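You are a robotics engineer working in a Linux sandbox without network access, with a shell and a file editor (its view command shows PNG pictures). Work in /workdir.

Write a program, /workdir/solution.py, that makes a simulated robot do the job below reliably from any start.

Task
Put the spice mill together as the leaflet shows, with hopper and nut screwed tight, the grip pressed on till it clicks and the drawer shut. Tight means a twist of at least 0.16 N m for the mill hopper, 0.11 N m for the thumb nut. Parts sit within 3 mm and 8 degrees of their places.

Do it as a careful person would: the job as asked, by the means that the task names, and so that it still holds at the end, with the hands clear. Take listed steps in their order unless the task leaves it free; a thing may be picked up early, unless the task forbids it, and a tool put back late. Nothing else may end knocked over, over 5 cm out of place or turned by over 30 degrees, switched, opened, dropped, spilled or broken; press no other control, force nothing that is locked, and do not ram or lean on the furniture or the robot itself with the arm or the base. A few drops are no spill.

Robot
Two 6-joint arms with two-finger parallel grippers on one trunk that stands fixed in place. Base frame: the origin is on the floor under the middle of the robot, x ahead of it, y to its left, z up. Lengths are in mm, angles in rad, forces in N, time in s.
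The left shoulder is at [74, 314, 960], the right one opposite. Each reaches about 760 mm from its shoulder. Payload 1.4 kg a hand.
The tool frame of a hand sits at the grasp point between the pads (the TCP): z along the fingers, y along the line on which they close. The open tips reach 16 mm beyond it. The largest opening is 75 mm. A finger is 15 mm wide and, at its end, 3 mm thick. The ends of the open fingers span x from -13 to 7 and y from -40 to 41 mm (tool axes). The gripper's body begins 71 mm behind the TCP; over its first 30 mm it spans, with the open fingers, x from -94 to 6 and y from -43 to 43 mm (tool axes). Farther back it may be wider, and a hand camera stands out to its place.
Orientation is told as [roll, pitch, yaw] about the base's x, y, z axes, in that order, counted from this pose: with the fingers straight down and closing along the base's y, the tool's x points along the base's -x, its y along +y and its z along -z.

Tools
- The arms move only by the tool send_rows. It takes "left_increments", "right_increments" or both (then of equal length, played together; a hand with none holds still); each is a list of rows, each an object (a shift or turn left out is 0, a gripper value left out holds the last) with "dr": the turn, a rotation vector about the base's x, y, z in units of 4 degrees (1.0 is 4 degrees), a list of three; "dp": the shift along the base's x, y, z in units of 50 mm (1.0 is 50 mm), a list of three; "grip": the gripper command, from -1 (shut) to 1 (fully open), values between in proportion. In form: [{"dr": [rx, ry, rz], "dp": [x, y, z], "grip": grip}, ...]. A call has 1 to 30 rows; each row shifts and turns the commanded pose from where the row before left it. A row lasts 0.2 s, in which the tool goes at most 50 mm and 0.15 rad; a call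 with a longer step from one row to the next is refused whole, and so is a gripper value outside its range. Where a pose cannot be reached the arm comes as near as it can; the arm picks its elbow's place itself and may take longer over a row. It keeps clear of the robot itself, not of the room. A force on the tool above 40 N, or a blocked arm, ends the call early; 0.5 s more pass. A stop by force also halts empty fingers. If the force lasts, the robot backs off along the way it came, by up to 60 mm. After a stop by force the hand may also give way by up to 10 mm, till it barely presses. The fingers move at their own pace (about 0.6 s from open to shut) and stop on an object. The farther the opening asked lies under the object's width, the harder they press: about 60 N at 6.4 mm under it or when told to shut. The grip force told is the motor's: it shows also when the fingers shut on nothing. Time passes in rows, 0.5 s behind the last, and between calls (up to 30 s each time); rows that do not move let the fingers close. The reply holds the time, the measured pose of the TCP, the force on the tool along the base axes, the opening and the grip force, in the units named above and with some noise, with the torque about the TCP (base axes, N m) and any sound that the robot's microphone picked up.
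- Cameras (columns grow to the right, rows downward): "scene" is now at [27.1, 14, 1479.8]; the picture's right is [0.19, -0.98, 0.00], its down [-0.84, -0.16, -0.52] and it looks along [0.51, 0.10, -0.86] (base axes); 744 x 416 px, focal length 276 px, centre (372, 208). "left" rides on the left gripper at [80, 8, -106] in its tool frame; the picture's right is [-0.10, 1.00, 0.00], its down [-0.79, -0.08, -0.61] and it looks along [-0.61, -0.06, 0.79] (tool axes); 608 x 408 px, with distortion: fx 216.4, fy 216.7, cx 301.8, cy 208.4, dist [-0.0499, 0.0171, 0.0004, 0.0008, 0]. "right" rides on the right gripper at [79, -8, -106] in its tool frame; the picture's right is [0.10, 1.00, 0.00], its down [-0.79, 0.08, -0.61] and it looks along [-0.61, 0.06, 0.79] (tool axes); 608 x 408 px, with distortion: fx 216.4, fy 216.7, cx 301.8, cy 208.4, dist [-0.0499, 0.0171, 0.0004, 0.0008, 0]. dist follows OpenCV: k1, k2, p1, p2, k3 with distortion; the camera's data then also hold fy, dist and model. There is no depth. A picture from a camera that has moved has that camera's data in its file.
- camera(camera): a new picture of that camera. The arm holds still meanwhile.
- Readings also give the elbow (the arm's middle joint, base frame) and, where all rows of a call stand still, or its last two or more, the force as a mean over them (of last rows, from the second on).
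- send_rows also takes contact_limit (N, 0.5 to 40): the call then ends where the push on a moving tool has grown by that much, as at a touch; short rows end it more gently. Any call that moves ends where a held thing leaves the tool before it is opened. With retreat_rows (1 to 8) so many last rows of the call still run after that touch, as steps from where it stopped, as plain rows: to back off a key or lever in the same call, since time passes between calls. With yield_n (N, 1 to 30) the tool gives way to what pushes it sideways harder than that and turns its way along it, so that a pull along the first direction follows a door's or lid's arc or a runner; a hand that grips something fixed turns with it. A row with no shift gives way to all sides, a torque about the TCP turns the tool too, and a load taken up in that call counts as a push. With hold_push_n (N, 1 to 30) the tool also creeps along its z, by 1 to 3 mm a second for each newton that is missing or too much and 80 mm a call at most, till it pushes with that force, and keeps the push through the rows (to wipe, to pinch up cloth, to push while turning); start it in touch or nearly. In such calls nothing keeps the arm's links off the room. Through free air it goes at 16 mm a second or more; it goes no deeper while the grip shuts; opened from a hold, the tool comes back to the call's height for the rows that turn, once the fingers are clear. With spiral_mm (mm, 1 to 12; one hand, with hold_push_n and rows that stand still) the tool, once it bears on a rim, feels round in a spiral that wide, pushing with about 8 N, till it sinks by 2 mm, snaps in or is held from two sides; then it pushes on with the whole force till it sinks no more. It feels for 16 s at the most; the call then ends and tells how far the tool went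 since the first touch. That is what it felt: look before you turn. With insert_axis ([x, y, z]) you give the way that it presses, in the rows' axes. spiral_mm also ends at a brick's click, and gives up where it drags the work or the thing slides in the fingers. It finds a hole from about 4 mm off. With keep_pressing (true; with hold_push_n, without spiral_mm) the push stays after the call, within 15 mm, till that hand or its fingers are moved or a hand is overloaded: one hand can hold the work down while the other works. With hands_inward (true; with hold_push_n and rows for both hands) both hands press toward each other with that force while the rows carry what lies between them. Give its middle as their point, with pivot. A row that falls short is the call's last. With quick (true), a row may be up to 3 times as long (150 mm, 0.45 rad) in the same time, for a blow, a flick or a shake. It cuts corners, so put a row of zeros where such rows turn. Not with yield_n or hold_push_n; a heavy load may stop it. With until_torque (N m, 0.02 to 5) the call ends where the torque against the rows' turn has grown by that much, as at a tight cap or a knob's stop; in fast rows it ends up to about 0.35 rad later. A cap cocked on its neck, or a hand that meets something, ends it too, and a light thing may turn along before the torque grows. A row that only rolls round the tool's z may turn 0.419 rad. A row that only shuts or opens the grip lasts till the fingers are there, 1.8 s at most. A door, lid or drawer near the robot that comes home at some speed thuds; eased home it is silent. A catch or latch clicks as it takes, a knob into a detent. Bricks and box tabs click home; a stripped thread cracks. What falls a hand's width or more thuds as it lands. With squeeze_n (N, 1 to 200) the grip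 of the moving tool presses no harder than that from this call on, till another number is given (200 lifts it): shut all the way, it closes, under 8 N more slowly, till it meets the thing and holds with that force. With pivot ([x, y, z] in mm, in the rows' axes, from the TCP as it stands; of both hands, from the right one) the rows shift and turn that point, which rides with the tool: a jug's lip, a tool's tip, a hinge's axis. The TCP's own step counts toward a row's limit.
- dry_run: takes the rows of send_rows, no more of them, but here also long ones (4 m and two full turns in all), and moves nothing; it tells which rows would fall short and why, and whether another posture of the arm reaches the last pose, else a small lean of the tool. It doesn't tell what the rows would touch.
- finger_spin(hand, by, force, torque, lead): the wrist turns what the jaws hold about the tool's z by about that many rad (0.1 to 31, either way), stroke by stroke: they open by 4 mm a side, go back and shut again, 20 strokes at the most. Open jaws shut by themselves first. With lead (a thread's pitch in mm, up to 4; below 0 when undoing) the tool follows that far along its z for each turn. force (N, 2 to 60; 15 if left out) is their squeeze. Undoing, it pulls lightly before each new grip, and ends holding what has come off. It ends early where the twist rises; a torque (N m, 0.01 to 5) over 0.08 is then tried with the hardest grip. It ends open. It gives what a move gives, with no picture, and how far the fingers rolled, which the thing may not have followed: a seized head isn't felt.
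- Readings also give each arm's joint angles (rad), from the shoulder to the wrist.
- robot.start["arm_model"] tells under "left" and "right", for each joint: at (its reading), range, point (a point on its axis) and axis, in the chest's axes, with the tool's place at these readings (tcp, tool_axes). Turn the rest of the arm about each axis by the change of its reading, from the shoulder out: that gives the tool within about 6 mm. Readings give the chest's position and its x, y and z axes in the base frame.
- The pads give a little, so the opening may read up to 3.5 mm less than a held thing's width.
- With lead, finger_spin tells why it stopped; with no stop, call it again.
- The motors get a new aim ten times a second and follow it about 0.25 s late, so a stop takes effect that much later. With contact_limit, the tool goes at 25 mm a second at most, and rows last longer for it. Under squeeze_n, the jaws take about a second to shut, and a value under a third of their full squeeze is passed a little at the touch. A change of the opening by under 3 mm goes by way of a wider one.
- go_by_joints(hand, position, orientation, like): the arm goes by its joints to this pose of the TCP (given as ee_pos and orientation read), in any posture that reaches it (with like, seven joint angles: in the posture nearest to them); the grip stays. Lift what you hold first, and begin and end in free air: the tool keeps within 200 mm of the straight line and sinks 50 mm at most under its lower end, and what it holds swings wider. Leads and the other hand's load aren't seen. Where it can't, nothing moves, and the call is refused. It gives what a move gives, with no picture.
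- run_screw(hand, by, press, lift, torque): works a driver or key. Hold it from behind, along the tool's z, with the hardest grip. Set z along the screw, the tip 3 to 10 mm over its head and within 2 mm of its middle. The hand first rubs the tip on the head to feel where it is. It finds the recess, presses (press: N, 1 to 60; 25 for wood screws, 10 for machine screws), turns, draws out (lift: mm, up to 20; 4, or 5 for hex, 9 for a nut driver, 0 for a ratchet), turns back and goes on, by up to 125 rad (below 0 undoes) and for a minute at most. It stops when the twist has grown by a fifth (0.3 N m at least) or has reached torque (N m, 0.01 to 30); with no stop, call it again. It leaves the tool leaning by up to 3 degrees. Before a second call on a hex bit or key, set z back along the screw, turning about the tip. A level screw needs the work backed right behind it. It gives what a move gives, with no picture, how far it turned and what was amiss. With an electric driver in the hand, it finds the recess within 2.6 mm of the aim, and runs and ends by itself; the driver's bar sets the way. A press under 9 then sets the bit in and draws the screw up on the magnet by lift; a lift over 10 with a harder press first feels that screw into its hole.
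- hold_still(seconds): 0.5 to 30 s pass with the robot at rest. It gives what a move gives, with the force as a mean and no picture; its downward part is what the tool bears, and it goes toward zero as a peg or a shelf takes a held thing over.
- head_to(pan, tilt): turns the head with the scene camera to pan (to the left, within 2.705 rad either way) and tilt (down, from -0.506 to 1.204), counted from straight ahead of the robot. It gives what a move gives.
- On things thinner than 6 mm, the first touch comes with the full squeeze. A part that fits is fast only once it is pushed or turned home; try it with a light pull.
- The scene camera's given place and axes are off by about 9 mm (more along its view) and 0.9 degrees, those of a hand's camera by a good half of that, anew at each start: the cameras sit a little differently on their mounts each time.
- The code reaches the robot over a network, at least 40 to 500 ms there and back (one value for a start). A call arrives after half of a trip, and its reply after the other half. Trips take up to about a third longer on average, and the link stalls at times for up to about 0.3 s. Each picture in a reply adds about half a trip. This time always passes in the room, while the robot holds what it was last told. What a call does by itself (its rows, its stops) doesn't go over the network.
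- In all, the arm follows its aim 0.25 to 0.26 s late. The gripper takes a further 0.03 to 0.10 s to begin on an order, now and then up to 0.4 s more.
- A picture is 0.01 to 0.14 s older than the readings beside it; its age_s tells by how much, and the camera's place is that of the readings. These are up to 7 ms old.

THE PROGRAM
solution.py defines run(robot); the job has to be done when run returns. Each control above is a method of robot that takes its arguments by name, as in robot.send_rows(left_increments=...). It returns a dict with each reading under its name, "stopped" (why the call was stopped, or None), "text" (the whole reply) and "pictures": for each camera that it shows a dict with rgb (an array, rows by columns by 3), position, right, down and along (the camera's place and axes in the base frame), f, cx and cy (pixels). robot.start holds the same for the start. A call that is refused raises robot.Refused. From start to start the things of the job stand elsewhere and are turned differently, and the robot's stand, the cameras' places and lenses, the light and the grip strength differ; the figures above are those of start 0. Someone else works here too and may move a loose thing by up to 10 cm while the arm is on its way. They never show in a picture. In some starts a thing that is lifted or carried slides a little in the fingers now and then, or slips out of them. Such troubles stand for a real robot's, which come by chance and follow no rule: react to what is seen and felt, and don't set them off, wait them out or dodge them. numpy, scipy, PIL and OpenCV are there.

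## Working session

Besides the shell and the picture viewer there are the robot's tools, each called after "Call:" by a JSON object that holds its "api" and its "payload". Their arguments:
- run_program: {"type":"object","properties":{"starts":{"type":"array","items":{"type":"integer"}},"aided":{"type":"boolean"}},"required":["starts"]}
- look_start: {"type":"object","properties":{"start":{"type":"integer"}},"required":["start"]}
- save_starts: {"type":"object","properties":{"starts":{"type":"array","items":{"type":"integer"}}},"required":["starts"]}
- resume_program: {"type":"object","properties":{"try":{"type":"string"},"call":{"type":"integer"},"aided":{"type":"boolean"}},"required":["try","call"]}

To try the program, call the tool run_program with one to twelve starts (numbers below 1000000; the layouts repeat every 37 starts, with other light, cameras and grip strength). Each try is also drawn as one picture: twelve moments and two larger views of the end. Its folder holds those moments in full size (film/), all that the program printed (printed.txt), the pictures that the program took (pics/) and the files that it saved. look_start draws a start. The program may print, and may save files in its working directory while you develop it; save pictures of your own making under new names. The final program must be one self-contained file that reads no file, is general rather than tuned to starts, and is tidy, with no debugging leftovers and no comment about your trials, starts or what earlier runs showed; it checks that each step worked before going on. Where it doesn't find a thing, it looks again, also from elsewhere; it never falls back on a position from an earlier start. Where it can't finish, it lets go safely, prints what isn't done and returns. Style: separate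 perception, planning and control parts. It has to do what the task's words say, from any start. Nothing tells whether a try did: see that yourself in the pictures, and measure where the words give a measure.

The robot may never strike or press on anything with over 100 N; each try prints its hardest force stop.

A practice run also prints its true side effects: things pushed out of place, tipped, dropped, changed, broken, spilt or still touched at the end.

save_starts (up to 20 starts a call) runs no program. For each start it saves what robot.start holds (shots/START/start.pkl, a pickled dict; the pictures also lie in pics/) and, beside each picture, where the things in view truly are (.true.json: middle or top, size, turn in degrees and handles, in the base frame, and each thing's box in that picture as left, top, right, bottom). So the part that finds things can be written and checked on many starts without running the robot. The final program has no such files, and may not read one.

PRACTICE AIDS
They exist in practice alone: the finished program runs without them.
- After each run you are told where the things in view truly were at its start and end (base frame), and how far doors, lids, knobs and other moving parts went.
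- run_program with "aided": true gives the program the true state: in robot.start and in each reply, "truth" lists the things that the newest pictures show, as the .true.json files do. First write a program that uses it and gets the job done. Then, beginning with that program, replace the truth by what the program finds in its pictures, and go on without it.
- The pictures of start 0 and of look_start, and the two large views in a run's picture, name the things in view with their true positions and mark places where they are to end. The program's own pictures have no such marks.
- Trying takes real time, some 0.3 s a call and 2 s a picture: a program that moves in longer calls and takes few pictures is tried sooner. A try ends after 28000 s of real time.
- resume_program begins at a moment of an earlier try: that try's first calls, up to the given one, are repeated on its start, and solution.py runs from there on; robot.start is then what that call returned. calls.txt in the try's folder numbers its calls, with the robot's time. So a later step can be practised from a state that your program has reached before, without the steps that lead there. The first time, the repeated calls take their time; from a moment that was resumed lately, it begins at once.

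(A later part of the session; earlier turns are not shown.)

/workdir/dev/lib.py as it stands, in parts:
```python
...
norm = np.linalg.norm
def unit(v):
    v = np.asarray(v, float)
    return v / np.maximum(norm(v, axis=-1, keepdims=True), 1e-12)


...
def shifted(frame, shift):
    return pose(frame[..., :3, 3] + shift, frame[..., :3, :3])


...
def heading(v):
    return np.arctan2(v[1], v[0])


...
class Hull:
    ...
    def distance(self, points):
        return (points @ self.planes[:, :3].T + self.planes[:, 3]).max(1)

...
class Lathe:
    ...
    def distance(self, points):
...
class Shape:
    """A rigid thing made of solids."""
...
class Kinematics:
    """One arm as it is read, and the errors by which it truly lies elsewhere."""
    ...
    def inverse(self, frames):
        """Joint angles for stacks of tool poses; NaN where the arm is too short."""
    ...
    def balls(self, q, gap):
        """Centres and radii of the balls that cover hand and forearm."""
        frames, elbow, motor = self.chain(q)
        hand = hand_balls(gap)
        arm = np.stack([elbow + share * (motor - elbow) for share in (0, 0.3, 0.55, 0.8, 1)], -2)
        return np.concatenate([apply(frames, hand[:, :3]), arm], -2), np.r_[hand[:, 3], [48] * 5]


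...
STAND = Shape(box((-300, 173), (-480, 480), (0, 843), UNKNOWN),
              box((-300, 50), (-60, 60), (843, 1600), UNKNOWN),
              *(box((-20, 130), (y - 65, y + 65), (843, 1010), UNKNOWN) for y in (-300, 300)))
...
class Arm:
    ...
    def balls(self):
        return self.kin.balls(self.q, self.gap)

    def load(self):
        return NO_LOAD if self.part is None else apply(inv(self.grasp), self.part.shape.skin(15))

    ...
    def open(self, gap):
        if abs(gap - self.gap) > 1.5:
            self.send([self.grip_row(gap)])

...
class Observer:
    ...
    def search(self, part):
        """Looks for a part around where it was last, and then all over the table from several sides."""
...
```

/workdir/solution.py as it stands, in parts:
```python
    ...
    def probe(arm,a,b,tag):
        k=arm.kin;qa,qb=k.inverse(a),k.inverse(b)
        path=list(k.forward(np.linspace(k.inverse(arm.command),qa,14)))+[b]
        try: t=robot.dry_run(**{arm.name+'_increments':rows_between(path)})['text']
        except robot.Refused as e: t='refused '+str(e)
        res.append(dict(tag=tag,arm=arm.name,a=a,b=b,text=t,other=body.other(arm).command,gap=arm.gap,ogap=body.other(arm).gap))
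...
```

```bash
cd /workdir/dev; cat > t_probe.py <<'E'
from lib import *
import pickle,re,collections
np.set_printoptions(precision=1,suppress=True,linewidth=200)
res,bR,bL=pickle.load(open('../runs/031_start3/probe.pkl','rb'))
KR,KL=Kinematics(bR,np.eye(4)),Kinematics(bL,np.eye(4))
cnt=collections.Counter();out=[]
for r in res:
    m=re.search(r'\(row (\d+): ([^;]*); short by ([\d.]+) mm',r['text'])
    if not m: cnt[r['tag'],r['text'][:30]]+=1;B=r['b'];ok=True
    else:
        cnt[r['tag'],m[2],m[1]=='14']+=1
        if m[1]!='14': continue
        B=shifted(r['b'],unit((r['a']-r['b'])[:3,3])*float(m[3]));ok=False
    q=KR.inverse(B)[None];c,rad=KR.balls(q,r['gap'])
    grown=rad+0.035*np.clip(norm(c[0]-B[:3,3],axis=1)-40,0,200)
    if r['tag']=='stand':
        d=(STAND.distance(c[0],200)-grown)[:-5]
    else:
        oc,orr=KL.balls(KL.inverse(r['other']),r['ogap']);D=cdist(c[0],oc)-orr-8;d=D.min(1)-grown
    i=d.argmin();out.append((r['tag'],ok,d[i],i,B,r['gap'],m[2] if m else '',c[0,i]))
print(cnt)
for tag in('stand','arm'):
    d=np.array([o[2] for o in out if o[0]==tag and not o[1]]);print(tag,len(d),np.percentile(d,[0,5,25,50,75,95,100]))
    for o in sorted([o for o in out if o[0]==tag and not o[1]],key=lambda o:-o[2])[::max(1,len(d)//30)]:
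        T=o[4];print('  %.1f ball %d tcp %s at %s yaw %.0f pitch %.0f gap %.0f %s'%(o[2],o[3],T[:3,3],o[7],np.degrees(heading(-T[:3,0])),np.degrees(np.arctan2(-T[2,0],-T[2,2])),o[5],o[6]))
E
python3 t_probe.py
```

```text
Counter({('stand', "the arm would meet the robot's body", True): 220, ('stand', 'every row is in reach'): 119, ('arm', 'the arm would meet the other arm', True): 113, ('arm', 'every row is in reach'): 97, ('stand', 'the arm would meet the other arm', True): 1})
stand 221 [-55.5 -25.2 -10.2  -4.9   1.   17.9  34.6]
  34.6 ball 55 tcp [361.2 156.5 807. ] at [227.3 160.7 861.8] yaw 6 pitch 27 gap 75 the arm would meet the other arm
  19.1 ball 0 tcp [188.5 -92.8 868. ] at [ 151.  -110.2  864.1] yaw 118 pitch -8 gap 75 the arm would meet the robot's body
  17.0 ball 1 tcp [184.5 -64.5 875. ] at [151.8 -86.6 862. ] yaw 119 pitch 3 gap 75 the arm would meet the robot's body
  13.9 ball 22 tcp [172.6 135.5 875. ] at [187.4 135.2 858.9] yaw 68 pitch 32 gap 30 the arm would meet the robot's body
  10.0 ball 14 tcp [246.7  69.2 820.4] at [186.4  79.7 860.1] yaw 143 pitch -0 gap 30 the arm would meet the robot's body
  6.8 ball 14 tcp [ 240.  -115.6  822. ] at [187.3 -62.6 857.1] yaw 106 pitch -15 gap 75 the arm would meet the robot's body
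  4.0 ball 40 tcp [ 233.5 -405.7  793.4] at [ 187.9 -391.5  862.6] yaw -117 pitch 21 gap 75 the arm would meet the robot's body
  2.6 ball 8 tcp [224.8 -41.9 811.8] at [180.1 -52.4 838.4] yaw 132 pitch 18 gap 75 the arm would meet the robot's body
  0.6 ball 38 tcp [ 253.7 -286.5  762.2] at [ 186.2 -365.3  808.1] yaw -110 pitch -11 gap 75 the arm would meet the robot's body
  -0.8 ball 17 tcp [283.6 -23.7 794.3] at [184.8  31.4 804.1] yaw 126 pitch -28 gap 75 the arm would meet the robot's body
  -1.6 ball 7 tcp [191.  -15.1 841. ] at [172.9 -19.5 844.4] yaw 87 pitch 18 gap 30 the arm would meet the robot's body
  -2.5 ball 54 tcp [240.4  52.5 762. ] at [145.5 100.4 860.2] yaw -38 pitch 6 gap 30 the arm would meet the robot's body
  -3.1 ball 16 tcp [ 222.4 -385.3  790.8] at [ 181.8 -367.9  840.2] yaw 63 pitch 8 gap 75 the arm would meet the robot's body
  -3.9 ball 54 tcp [236.7 -69.8 771. ] at [121.9 -61.9 858.7] yaw -18 pitch 10 gap 75 the arm would meet the robot's body
  -4.3 ball 17 tcp [245.8 -87.1 762.4] at [181.  -62.2 843.7] yaw 142 pitch 16 gap 30 the arm would meet the robot's body
  -4.7 ball 54 tcp [ 221.8 -167.4  812. ] at [133.7 -62.3 858. ] yaw -58 pitch 30 gap 30 the arm would meet the robot's body
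  -4.9 ball 1 tcp [ 188.7 -123.7  764.5] at [ 170.1 -121.3  753.2] yaw 54 pitch -23 gap 30 the arm would meet the robot's body
  -5.3 ball 54 tcp [273.5  -7.2 854. ] at [136.5 -53.7 857.3] yaw 11 pitch 48 gap 75 the arm would meet the robot's body
  -5.7 ball 55 tcp [282.2 105.1 870. ] at [140.5  78.6 857. ] yaw 20 pitch 54 gap 75 the arm would meet the robot's body
  -6.2 ball 55 tcp [282.2  54.6 845. ] at [138.7  40.2 856.4] yaw 14 pitch 44 gap 75 the arm would meet the robot's body
  -6.6 ball 54 tcp [234.5 -74.  845. ] at [106.6  -7.2 856.1] yaw -39 pitch 44 gap 75 the arm would meet the robot's body
  -7.2 ball 54 tcp [ 165.9 -539.   762. ] at [ 165.5 -428.5  855.5] yaw -99 pitch 9 gap 30 the arm would meet the robot's body
  -8.1 ball 54 tcp [243.5 -40.2 812. ] at [ 174.6 -160.1  854.6] yaw 49 pitch 31 gap 75 the arm would meet the robot's body
  -9.5 ball 20 tcp [ 212.3 -101.5  780. ] at [178.9 -77.3 847.9] yaw 90 pitch -14 gap 75 the arm would meet the robot's body
  -10.4 ball 55 tcp [263.2  93.1 818. ] at [158.6  -0.9 852.2] yaw 53 pitch 35 gap 75 the arm would meet the robot's body
  -11.5 ball 54 tcp [323.  164.8 770. ] at [181.1 149.6 794.3] yaw -4 pitch 39 gap 30 the arm would meet the robot's body
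  -13.4 ball 54 tcp [ 207.4 -458.3  829. ] at [ 179.3 -316.9  816.7] yaw -84 pitch 54 gap 30 the arm would meet the robot's body
  -15.5 ball 54 tcp [ 266.4 -540.8  819.2] at [ 177.2 -427.7  832.4] yaw -57 pitch 44 gap 30 the arm would meet the robot's body
  -17.9 ball 52 tcp [ 217.6 -496.   794.1] at [ 174.8 -366.5  844.2] yaw -81 pitch 36 gap 30 the arm would meet the robot's body
  -20.6 ball 55 tcp [ 213.7 -311.5  810.8] at [ 129.1 -352.3  920.9] yaw 42 pitch -2 gap 75 the arm would meet the robot's body
  -25.2 ball 8 tcp [ 162.7 -503.9  792. ] at [ 151.1 -459.2  818.1] yaw 39 pitch 27 gap 75 the arm would meet the robot's body
  -36.0 ball 55 tcp [ 291.4 -369.3  829.4] at [ 156.7 -421.7  822.5] yaw 14 pitch 53 gap 75 the arm would meet the robot's body
arm 113 [-53.5 -44.6 -35.9 -27.  -18.2  10.7  43.9]
  43.9 ball 48 tcp [397.7 -76.5 957.2] at [ 338.6  -35.7 1068.6] yaw -35 pitch 52 gap 36 the arm would meet the other arm
  28.0 ball 45 tcp [411.1 -23.1 972.9] at [ 395.     9.  1070.8] yaw -26 pitch 42 gap 36 the arm would meet the other arm
  9.0 ball 45 tcp [450.5 -20.1 962.4] at [ 425.    15.8 1057. ] yaw -25 pitch 48 gap 36 the arm would meet the other arm
  4.4 ball 17 tcp [375.8  16.  975.3] at [ 413.7   40.9 1072.8] yaw 2 pitch 33 gap 36 the arm would meet the other arm
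  -8.2 ball 45 tcp [435.2 -68.5 879. ] at [382.6 -39.5 964.3] yaw -7 pitch 59 gap 36 the arm would meet the other arm
  -11.4 ball 43 tcp [466.8  12.3 955.2] at [ 454.1   33.7 1071.5] yaw 3 pitch 44 gap 36 the arm would meet the other arm
  -12.9 ball 45 tcp [490.7  19.4 978. ] at [ 450.9   35.3 1073.1] yaw 9 pitch 47 gap 36 the arm would meet the other arm
  -14.2 ball 45 tcp [486.7  15.7 991.9] at [ 438.2   38.6 1081.4] yaw -1 pitch 54 gap 36 the arm would meet the other arm
  -16.0 ball 20 tcp [457.4  15.1 914.5] at [412.4  36.8 961.3] yaw 14 pitch 47 gap 36 the arm would meet the other arm
  -17.7 ball 43 tcp [442.4  19.2 964.7] at [ 441.9   41.6 1081.5] yaw 11 pitch 36 gap 36 the arm would meet the other arm
  -18.7 ball 11 tcp [ 447.6   41.7 1019.3] at [ 435.4   62.2 1070. ] yaw 25 pitch 56 gap 36 the arm would meet the other arm
  -20.5 ball 11 tcp [ 364.8   70.1 1007.9] at [ 371.6   96.7 1056.9] yaw 16 pitch 38 gap 36 the arm would meet the other arm
  -21.4 ball 5 tcp [420.4  75.  986.1] at [ 409.8   93.6 1006.1] yaw 44 pitch 61 gap 36 the arm would meet the other arm
  -22.3 ball 17 tcp [439.7  61.1 978.6] at [ 424.1   79.7 1083.3] yaw 51 pitch 52 gap 36 the arm would meet the other arm
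  -22.5 ball 2 tcp [ 369.7   53.9 1001.8] at [ 370.7   77.1 1004.4] yaw 29 pitch 40 gap 36 the arm would meet the other arm
  -23.4 ball 42 tcp [405.8  38.6 914.4] at [ 416.2   62.7 1030.4] yaw 123 pitch 31 gap 36 the arm would meet the other arm
  -24.6 ball 14 tcp [436.8  56.3 987. ] at [ 424.5   78.3 1056.5] yaw 18 pitch 55 gap 36 the arm would meet the other arm
  -25.7 ball 17 tcp [401.7  19.9 963.7] at [ 428.7   73.6 1052.9] yaw 40 pitch 23 gap 36 the arm would meet the other arm
  -26.9 ball 40 tcp [371.1  61.3 995.5] at [ 398.1   48.9 1063.5] yaw 64 pitch 28 gap 36 the arm would meet the other arm
  -27.2 ball 45 tcp [421.7 -10.  989.7] at [ 380.7   29.  1077.4] yaw -21 pitch 56 gap 36 the arm would meet the other arm
  -28.6 ball 18 tcp [468.1  47.  999.9] at [ 439.9   71.5 1081. ] yaw 7 pitch 62 gap 36 the arm would meet the other arm
  -30.0 ball 42 tcp [374.3  13.3 916.1] at [ 392.3   27.8 1032.7] yaw 111 pitch 35 gap 36 the arm would meet the other arm
  -31.0 ball 17 tcp [436.8  41.3 966.7] at [ 441.6   66.4 1071.2] yaw 11 pitch 50 gap 36 the arm would meet the other arm
  -31.9 ball 48 tcp [438.4  96.3 914.1] at [ 441.    39.  1033.5] yaw 93 pitch 45 gap 36 the arm would meet the other arm
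  -33.1 ball 43 tcp [406.9  66.8 924.5] at [ 384.4   67.3 1041.2] yaw 77 pitch 40 gap 36 the arm would meet the other arm
  -33.2 ball 18 tcp [469.   52.2 976.4] at [ 453.7   76.5 1060.9] yaw 17 pitch 50 gap 36 the arm would meet the other arm
  -34.7 ball 43 tcp [414.7  66.2 919.9] at [ 399.    82.7 1036.5] yaw 59 pitch 35 gap 36 the arm would meet the other arm
  -35.1 ball 17 tcp [438.3  55.9 945. ] at [ 423.9   95.4 1044. ] yaw 76 pitch 36 gap 36 the arm would meet the other arm
  -35.9 ball 45 tcp [452.5   3.8 983.3] at [ 403.5   42.1 1067.1] yaw -17 pitch 60 gap 36 the arm would meet the other arm
  -36.4 ball 47 tcp [438.   61.  977.2] at [ 393.1   64.8 1061.9] yaw 24 pitch 35 gap 36 the arm would meet the other arm
  -37.4 ball 48 tcp [401.7   4.8 955.2] at [ 369.2   19.1 1082.9] yaw -24 pitch 35 gap 36 the arm would meet the other arm
  -38.1 ball 43 tcp [458.   69.  966.9] at [ 436.6   75.5 1083.7] yaw 63 pitch 40 gap 36 the arm would meet the other arm
  -38.7 ball 17 tcp [386.7  59.7 977.1] at [ 395.2  105.1 1074.1] yaw 49 pitch 33 gap 36 the arm would meet the other arm
  -39.5 ball 43 tcp [450.2  96.8 906.7] at [ 425.9   78.5 1021.6] yaw 83 pitch 48 gap 36 the arm would meet the other arm
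  -42.5 ball 17 tcp [402.5  96.6 952.6] at [ 391.9  118.6 1057.3] yaw 40 pitch 52 gap 36 the arm would meet the other arm
  -44.2 ball 45 tcp [484.7  82.5 980.1] at [ 443.    68.8 1074.8] yaw 48 pitch 47 gap 36 the arm would meet the other arm
  -46.2 ball 48 tcp [411.8  78.2 935.3] at [ 416.8   37.8 1061.4] yaw 97 pitch 37 gap 36 the arm would meet the other arm
  -51.2 ball 43 tcp [395.8  33.7 946.4] at [ 378.3   55.1 1062.1] yaw 2 pitch 46 gap 36 the arm would meet the other arm
```

```bash
cd /workdir/dev; cat >> t_probe.py <<'E'
print('---')
S=[o for o in out if o[0]=='stand' and not o[1] and 'body' in o[6] and abs(o[4][1,3])<420]
OK=[o for o in out if o[0]=='stand' and o[1]]
def D(o,xf,zt,grow=True):
    B=o[4];c,rad=KR.balls(KR.inverse(B)[None],o[5]);c=c[0]
    g=rad+0.035*np.clip(norm(c-B[:3,3],axis=1)-40,0,200)
    st=Shape(box((-300, xf), (-480, 480), (0, zt), UNKNOWN),*STAND.solids[1:])
    return (st.distance(c,200)-g)[:-5]
for xf,zt in((173,843),(173,858),(178,858),(183,858),(185,860),(188,862)):
    d=np.array([D(o,xf,zt).min() for o in S]);dn=np.array([D(o,xf,zt)[:50].min() for o in S]);k=np.array([D(o,xf,zt).min() for o in OK])
    print(xf,zt,'all',np.percentile(d,[5,25,50,75,90,95,100]),'nocam',np.percentile(dn,[5,25,50,75,90,95,100]),'reachable ones',np.percentile(k,[5,25,50,75]))
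for o in sorted(S,key=lambda o:-D(o,173,843).min())[:45]:
    d=D(o,173,843);i=d.argmin();c,rad=KR.balls(KR.inverse(o[4])[None],o[5]);print('%.1f ball %d r %.0f'%(d[i],i,rad[i]),c[0,i],o[4][:3,3],o[5])
E
python3 t_probe.py | sed -n '/---/,$p'
```

```text
---
173 843 all [-24.8  -9.   -4.6   1.   13.6  17.9  20.3] nocam [-9.2 -4.3  4.5 19.4 42.2 54.9 71.5] reachable ones [-43.1 -20.8  -9.4  -2.5]
173 858 all [-28.7 -19.4  -8.8  -3.7   1.    3.3   5.3] nocam [-10.4  -6.   -1.8   7.2  39.5  49.1  71.5] reachable ones [-45.5 -23.  -11.5  -3.5]
178 858 all [-32.1 -20.1 -12.8  -6.9   0.5   3.    5.3] nocam [-15.4 -10.1  -5.2   5.3  36.   44.5  66.5] reachable ones [-45.6 -26.  -15.2  -7.3]
183 858 all [-35.  -21.2 -16.8 -10.3  -0.3   2.9   5.3] nocam [-19.8 -15.   -7.8   4.6  31.   40.5  61.5] reachable ones [-45.6 -27.3 -18.3 -10.8]
185 860 all [-36.  -23.2 -18.8 -12.3  -2.3   0.9   3.3] nocam [-21.8 -17.   -9.8   2.6  29.   38.5  59.5] reachable ones [-45.6 -29.1 -19.  -12.7]
188 862 all [-38.  -25.4 -21.3 -14.7  -4.3  -1.1   1.3] nocam [-24.6 -19.9 -12.5   0.6  26.   36.5  56.5] reachable ones [-45.6 -30.3 -20.9 -14.6]
20.3 ball 1 r 2 [ 135.9 -111.7  865.3] [172.1 -96.4 879. ] 74.9
20.0 ball 1 r 2 [157.   11.1 865. ] [193.4  25.7 879. ] 74.9
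19.6 ball 1 r 2 [ 159.7 -119.1  864.6] [ 174.5 -114.6  880. ] 29.6
19.6 ball 1 r 2 [118.4  82.4 864.6] [156.   92.9 879. ] 74.9
19.6 ball 1 r 2 [158.5 -50.4 864.6] [172.6 -42.  879. ] 29.6
19.1 ball 1 r 2 [151.9  -2.4 864.2] [189.6  12.1 874. ] 74.9
19.1 ball 0 r 2 [ 151.  -110.2  864.1] [188.5 -92.8 868. ] 74.9
19.0 ball 0 r 2 [ 162.  -108.1  864. ] [196.4 -87.7 875. ] 74.9
18.7 ball 1 r 2 [119.4  70.4 863.7] [155.5  86.2 877. ] 74.9
18.0 ball 0 r 2 [ 147.3 -151.4  863. ] [ 184.8 -138.3  875. ] 74.9
17.9 ball 0 r 2 [155.9 -10.2 862.9] [170.  -16.8 878. ] 29.6
17.6 ball 1 r 2 [156.3 102.5 862.6] [170.5  96.1 878. ] 29.6
17.2 ball 21 r 2 [ 147.3 -128.   862.2] [ 179.5 -105.8  876. ] 74.9
17.0 ball 1 r 2 [151.8 -86.6 862. ] [184.5 -64.5 875. ] 74.9
16.7 ball 1 r 2 [162.1 -20.9 861.8] [190.4 -43.7 882. ] 74.9
16.1 ball 0 r 2 [ 167.9 -107.8  861.1] [ 164.5 -123.1  876. ] 29.6
15.5 ball 14 r 6 [ 191.  -112.5  866. ] [ 264.1 -144.1  844. ] 74.9
14.9 ball 21 r 2 [165.7 -87.5 859.9] [192.  -57.8 872. ] 74.9
14.8 ball 21 r 2 [175.1 -11.6 859.8] [160.1 -14.8 875. ] 29.6
14.6 ball 21 r 2 [167.  -54.1 859.7] [185.5 -19.1 872. ] 74.9
13.9 ball 22 r 2 [187.4 135.2 858.9] [172.6 135.5 875. ] 29.6
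13.2 ball 22 r 2 [ 186.7 -168.7  858.2] [ 153.8 -148.1  873. ] 74.9
13.1 ball 21 r 2 [ 167.3 -161.2  858.1] [ 175.3 -146.6  872. ] 29.6
12.1 ball 0 r 2 [169.7 -25.7 857.1] [203.6  -8.9 874. ] 74.9
11.6 ball 1 r 2 [171.   51.8 856.6] [185.6  59.3 871. ] 29.6
11.0 ball 15 r 9 [193.4  86.6 863.6] [236.1  82.3 825. ] 29.6
10.0 ball 14 r 6 [186.4  79.7 860.1] [246.7  69.2 820.4] 29.6
9.1 ball 18 r 12 [193.6 105.9 866.1] [270.9  98.8 807.6] 74.9
9.1 ball 11 r 5 [187.6   9.8 849.5] [232.2  -4.6 821. ] 29.6
8.0 ball 14 r 6 [181.1 -51.3 858.1] [229.1 -65.3 805. ] 29.6
7.1 ball 14 r 6 [187.2  25.1 855.4] [237.    0.5 808. ] 29.6
6.8 ball 11 r 5 [184.4 -70.2 855.3] [230.7 -89.4 833. ] 29.6
6.8 ball 37 r 11 [ 186.6 -250.2  861.2] [ 220.7 -251.8  822.4] 29.6
6.8 ball 14 r 6 [187.3 -62.6 857.1] [ 240.  -115.6  822. ] 74.9
6.2 ball 18 r 12 [ 190.1 -105.6  862.9] [ 238.  -141.7  798. ] 29.6
5.6 ball 38 r 10 [ 184.6 -406.   860.9] [ 230.1 -318.3  820.2] 29.6
4.7 ball 38 r 10 [ 183.  -333.3  860.3] [ 254.5 -276.3  793. ] 74.9
4.7 ball 18 r 12 [191.4 -84.8 844. ] [201.4 -73.  757. ] 29.6
4.5 ball 18 r 12 [188.9 -81.2 861.2] [ 236.5 -104.6  790.5] 29.6
4.2 ball 2 r 2 [176.7   1.2 849.7] [194.9   0.3 860. ] 29.6
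4.0 ball 40 r 14 [ 187.9 -391.5  862.6] [ 233.5 -405.7  793.4] 74.9
3.9 ball 18 r 12 [190.9  42.9 860.4] [245.6  48.4 780.2] 74.9
3.8 ball 17 r 10 [189.1  96.4 839.9] [240.7   7.1 811.7] 29.6
3.7 ball 17 r 10 [ 146.2 -239.   871.4] [ 245.2 -282.7  836.9] 74.9
3.4 ball 39 r 12 [ 147.4 -363.6  894.5] [ 225.7 -350.7  838.4] 74.9
```

```bash
cd /workdir/dev; grep -n "MOVE thumb" ../runs/029_start136/log.txt; awk '/MOVE thumb/{f=1} f' ../runs/029_start136/log.txt | cut -c3-200 | head -150
```

```text
222:1  636s c338 #58 MOVE thumb nut right mount hold (0, 0, 10) pitch 45>45 gap 41 cost 4.0 to [586.  -3. 922.]
 636s c338 #58 MOVE thumb nut right mount hold (0, 0, 10) pitch 45>45 gap 41 cost 4.0 to [586.  -3. 922.]
 643s c341 #59 close thumb nut 0.86 (0.85) at [ 391. -234.  765.] tilt 0 |true err [-5.7  2.9  2.5] tilt 0
 648s c345 #59 picked gap 22.3 miss [-0.3  0.4 -0.6]
 656s c350 #60 held 0.80 [-0.6  0.   0.7] [ 0.1 -0.   0. ]; wide 0.81 [-2.4 -0.   1.1] [ 0.1  0.4 -2.3] |true err [-0.1  2.5  2.9] tilt 1 own tilt 0.6
 656s c350 #60 mill 0.71 [-2.4  1.4  2.7] [-0.23  0.13 -0.38]
 658s c352 #60   lower 0.0 0.0: 6.1 F [-1.5, 0.1, 1.2]
 664s c355 #61 mill 0.78 [-4.3  1.9  1.6] [ 0.03  0.02 -0.85]
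 664s c355 #61 crank seen 0.42 (0.71) turn 175.0 pin [-69.5   5.5 150.2] |true 175
 669s c359 #61 strokes -0.91 0.42
 672s c360 #61   stroke 0.14 h -0.0 M 0.06 
 683s c367 #61   stroke 0.36 h 0.6 M 0.05 
 692s c371 #61   stroke 0.57 h 0.4 M 0.08 
 700s c375 #61   stroke 0.78 h -3.1 M 0.07 
 709s c379 #61   stroke 0.99 h -2.3 M 0.04 
 717s c383 #61   stroke 1.20 h -3.2 M 0.04 
 726s c387 #61   stroke 1.41 h -1.6 M 0.04 
 734s c391 #61   stroke 1.62 h -4.5 M 0.06 
 743s c395 #61   stroke 1.83 h -3.8 M 0.01 
 755s c402 #61   stroke 2.04 h -10.5 M 0.08 
 766s c409 #61   stroke 2.26 h -6.5 M 0.07 
 776s c413 #61   stroke 2.47 h -4.6 M 0.08 
 786s c419 #61   stroke 2.68 h -7.1 M 0.04 
 798s c426 #61   stroke 2.89 h -5.1 M 0.05 
 806s c430 #61   stroke 3.10 h -6.2 M 0.03 
 814s c434 #61   stroke 3.31 h -3.3 M 0.04 
 824s c438 #61   stroke 3.52 h -4.5 M -0.01 
 834s c444 #61   stroke 3.73 h -3.3 M 0.07 
 845s c451 #61   stroke 3.87 h -11.9 M -0.02 STOP
 846s c452 #61   tighten 0.14 lag 0.9
 847s c453 #61   tighten 0.18 lag 1.3
 848s c454 #61   tighten 0.19 lag 1.4
 849s c455 #61   tighten 0.24 lag 1.5
 850s c457 #61   holds [0.2, 0.19]
 851s c458 #61   tighten 0.31 lag 1.6
 853s c460 #61   holds [0.22, 0.24]
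 853s c460 #61 TIGHT 3.93 turns [0.14, 0.18, 0.19, 0.24, 0.31]
 859s c466 #62 mill 0.73 [-1.5  1.1  2.3] [-0.18  0.17 -0.51]
 859s c466 #62 VERIFY thumb nut 0.80 off [-1.2  0.1  3.1] tilt 1.2 |true foot 172.0 (seat 170.0) tilt 1
 870s c470 #63 board in scene 0.89 [ 0.4 -0.  -0. ] -0.0
 870s c470 #63 mill in scene 0.75 [-0.5  1.  -0.1] -0.0
 870s c470 #63   still grip 0.86
 870s c470 #63 MOVE grip right ASIDE hold (0, 0, 29) pitch 30>30 gap 46 cost 3.7 to [ 445. -203.  752.]
 876s c473 #64 close grip 0.84 (0.76) at [ 534. -303.  772.] tilt 0 |true err [-7.8 -0.   1. ] tilt 0
 882s c478 #64 picked gap 26.5 miss [2.  0.9 0.9]
 885s c481 #65 held 0.84 [0.1 0.3 0.9] [ 0.   0.1 -0. ]; wide 0.84 [0.2 0.3 0.8] [ 0.4  0.2 -0.2] |true err [-6.2  2.6  2. ] tilt 1 own tilt 0.5
 895s c487 #66 board in scene 0.89 [ 0.3 -0.  -0. ] -0.0
 895s c487 #66 mill in scene 0.74 [-0.3  1.  -0.1] -0.0
 895s c487 #66   still grip 0.86
 895s c487 #66 MOVE grip left mount hold (0, 0, 29) pitch 45>45 gap 46 cost 0.5 to [592.  67. 916.]
 904s c491 #67 close grip 0.86 (0.78) at [ 448. -204.  775.] tilt 0 |true err [-6.9  0.7  4.2] tilt 0
 910s c496 #67 picked gap 26.5 miss [ 0.7  1.3 -0.1]
 916s c501 #68 held 0.75 [-1.8 -0.3 -0.9] [0.1 0.4 0. ]; wide 0.75 [-3.4 -0.2 -0.6] [0.2 0.2 0. ] |true err [2.5 1.1 2.3] tilt 0 own tilt 0.5
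 916s c501 #68 mill 0.74 [-0.4  0.6  1.5] [0.11 0.22 0.36]
 916s c501 #68 crank seen 0.66 (0.78) turn 163.5 pin [-68.7  20.1 151.5] |true 163
 918s c503 #69 held 0.77 [-0.3  0.6  1. ] [ 0.3 -0.1 -0. ]; wide 0.77 [-0.6  0.7  1.1] [ 0.2 -0.1  0.2] |true err [2.4 1.9 1.7] tilt 1 own tilt 0.6
 918s c503 #69 mill 0.74 [0.4 1.9 1.1] [0.1  0.21 0.55]
 918s c503 #69 crank seen 0.65 (0.78) turn 163.4 pin [-68.7  20.3 151.4] |true 163
 922s c505 #69   lower 0.0 0.0: 5.8 F [3.1, -0.8, 2.2]
 923s c506 #69   press 12: 4.3 None
 924s c507 #69   press 20: 2.8 None
 926s c508 #69   press 30: 1.9 None
 928s c509 #69 swung to 135.4
 930s c512 #70 mill 0.77 [0.  1.6 2.2] [ 0.15  0.23 -0.33]
 930s c512 #70 VERIFY grip 0.78 off [-2.   2.4 -2.8] tilt 5.7 |true foot 159.0 (seat 164.0) tilt 6
 936s c516 #71 mill 0.72 [-2.4  1.   3.3] [-0.04  0.08 -0.51]
 936s c516 #71 INSPECT drawer 0.58 out 2.2
 943s c518 #71 END cpu 105 rss 260
```

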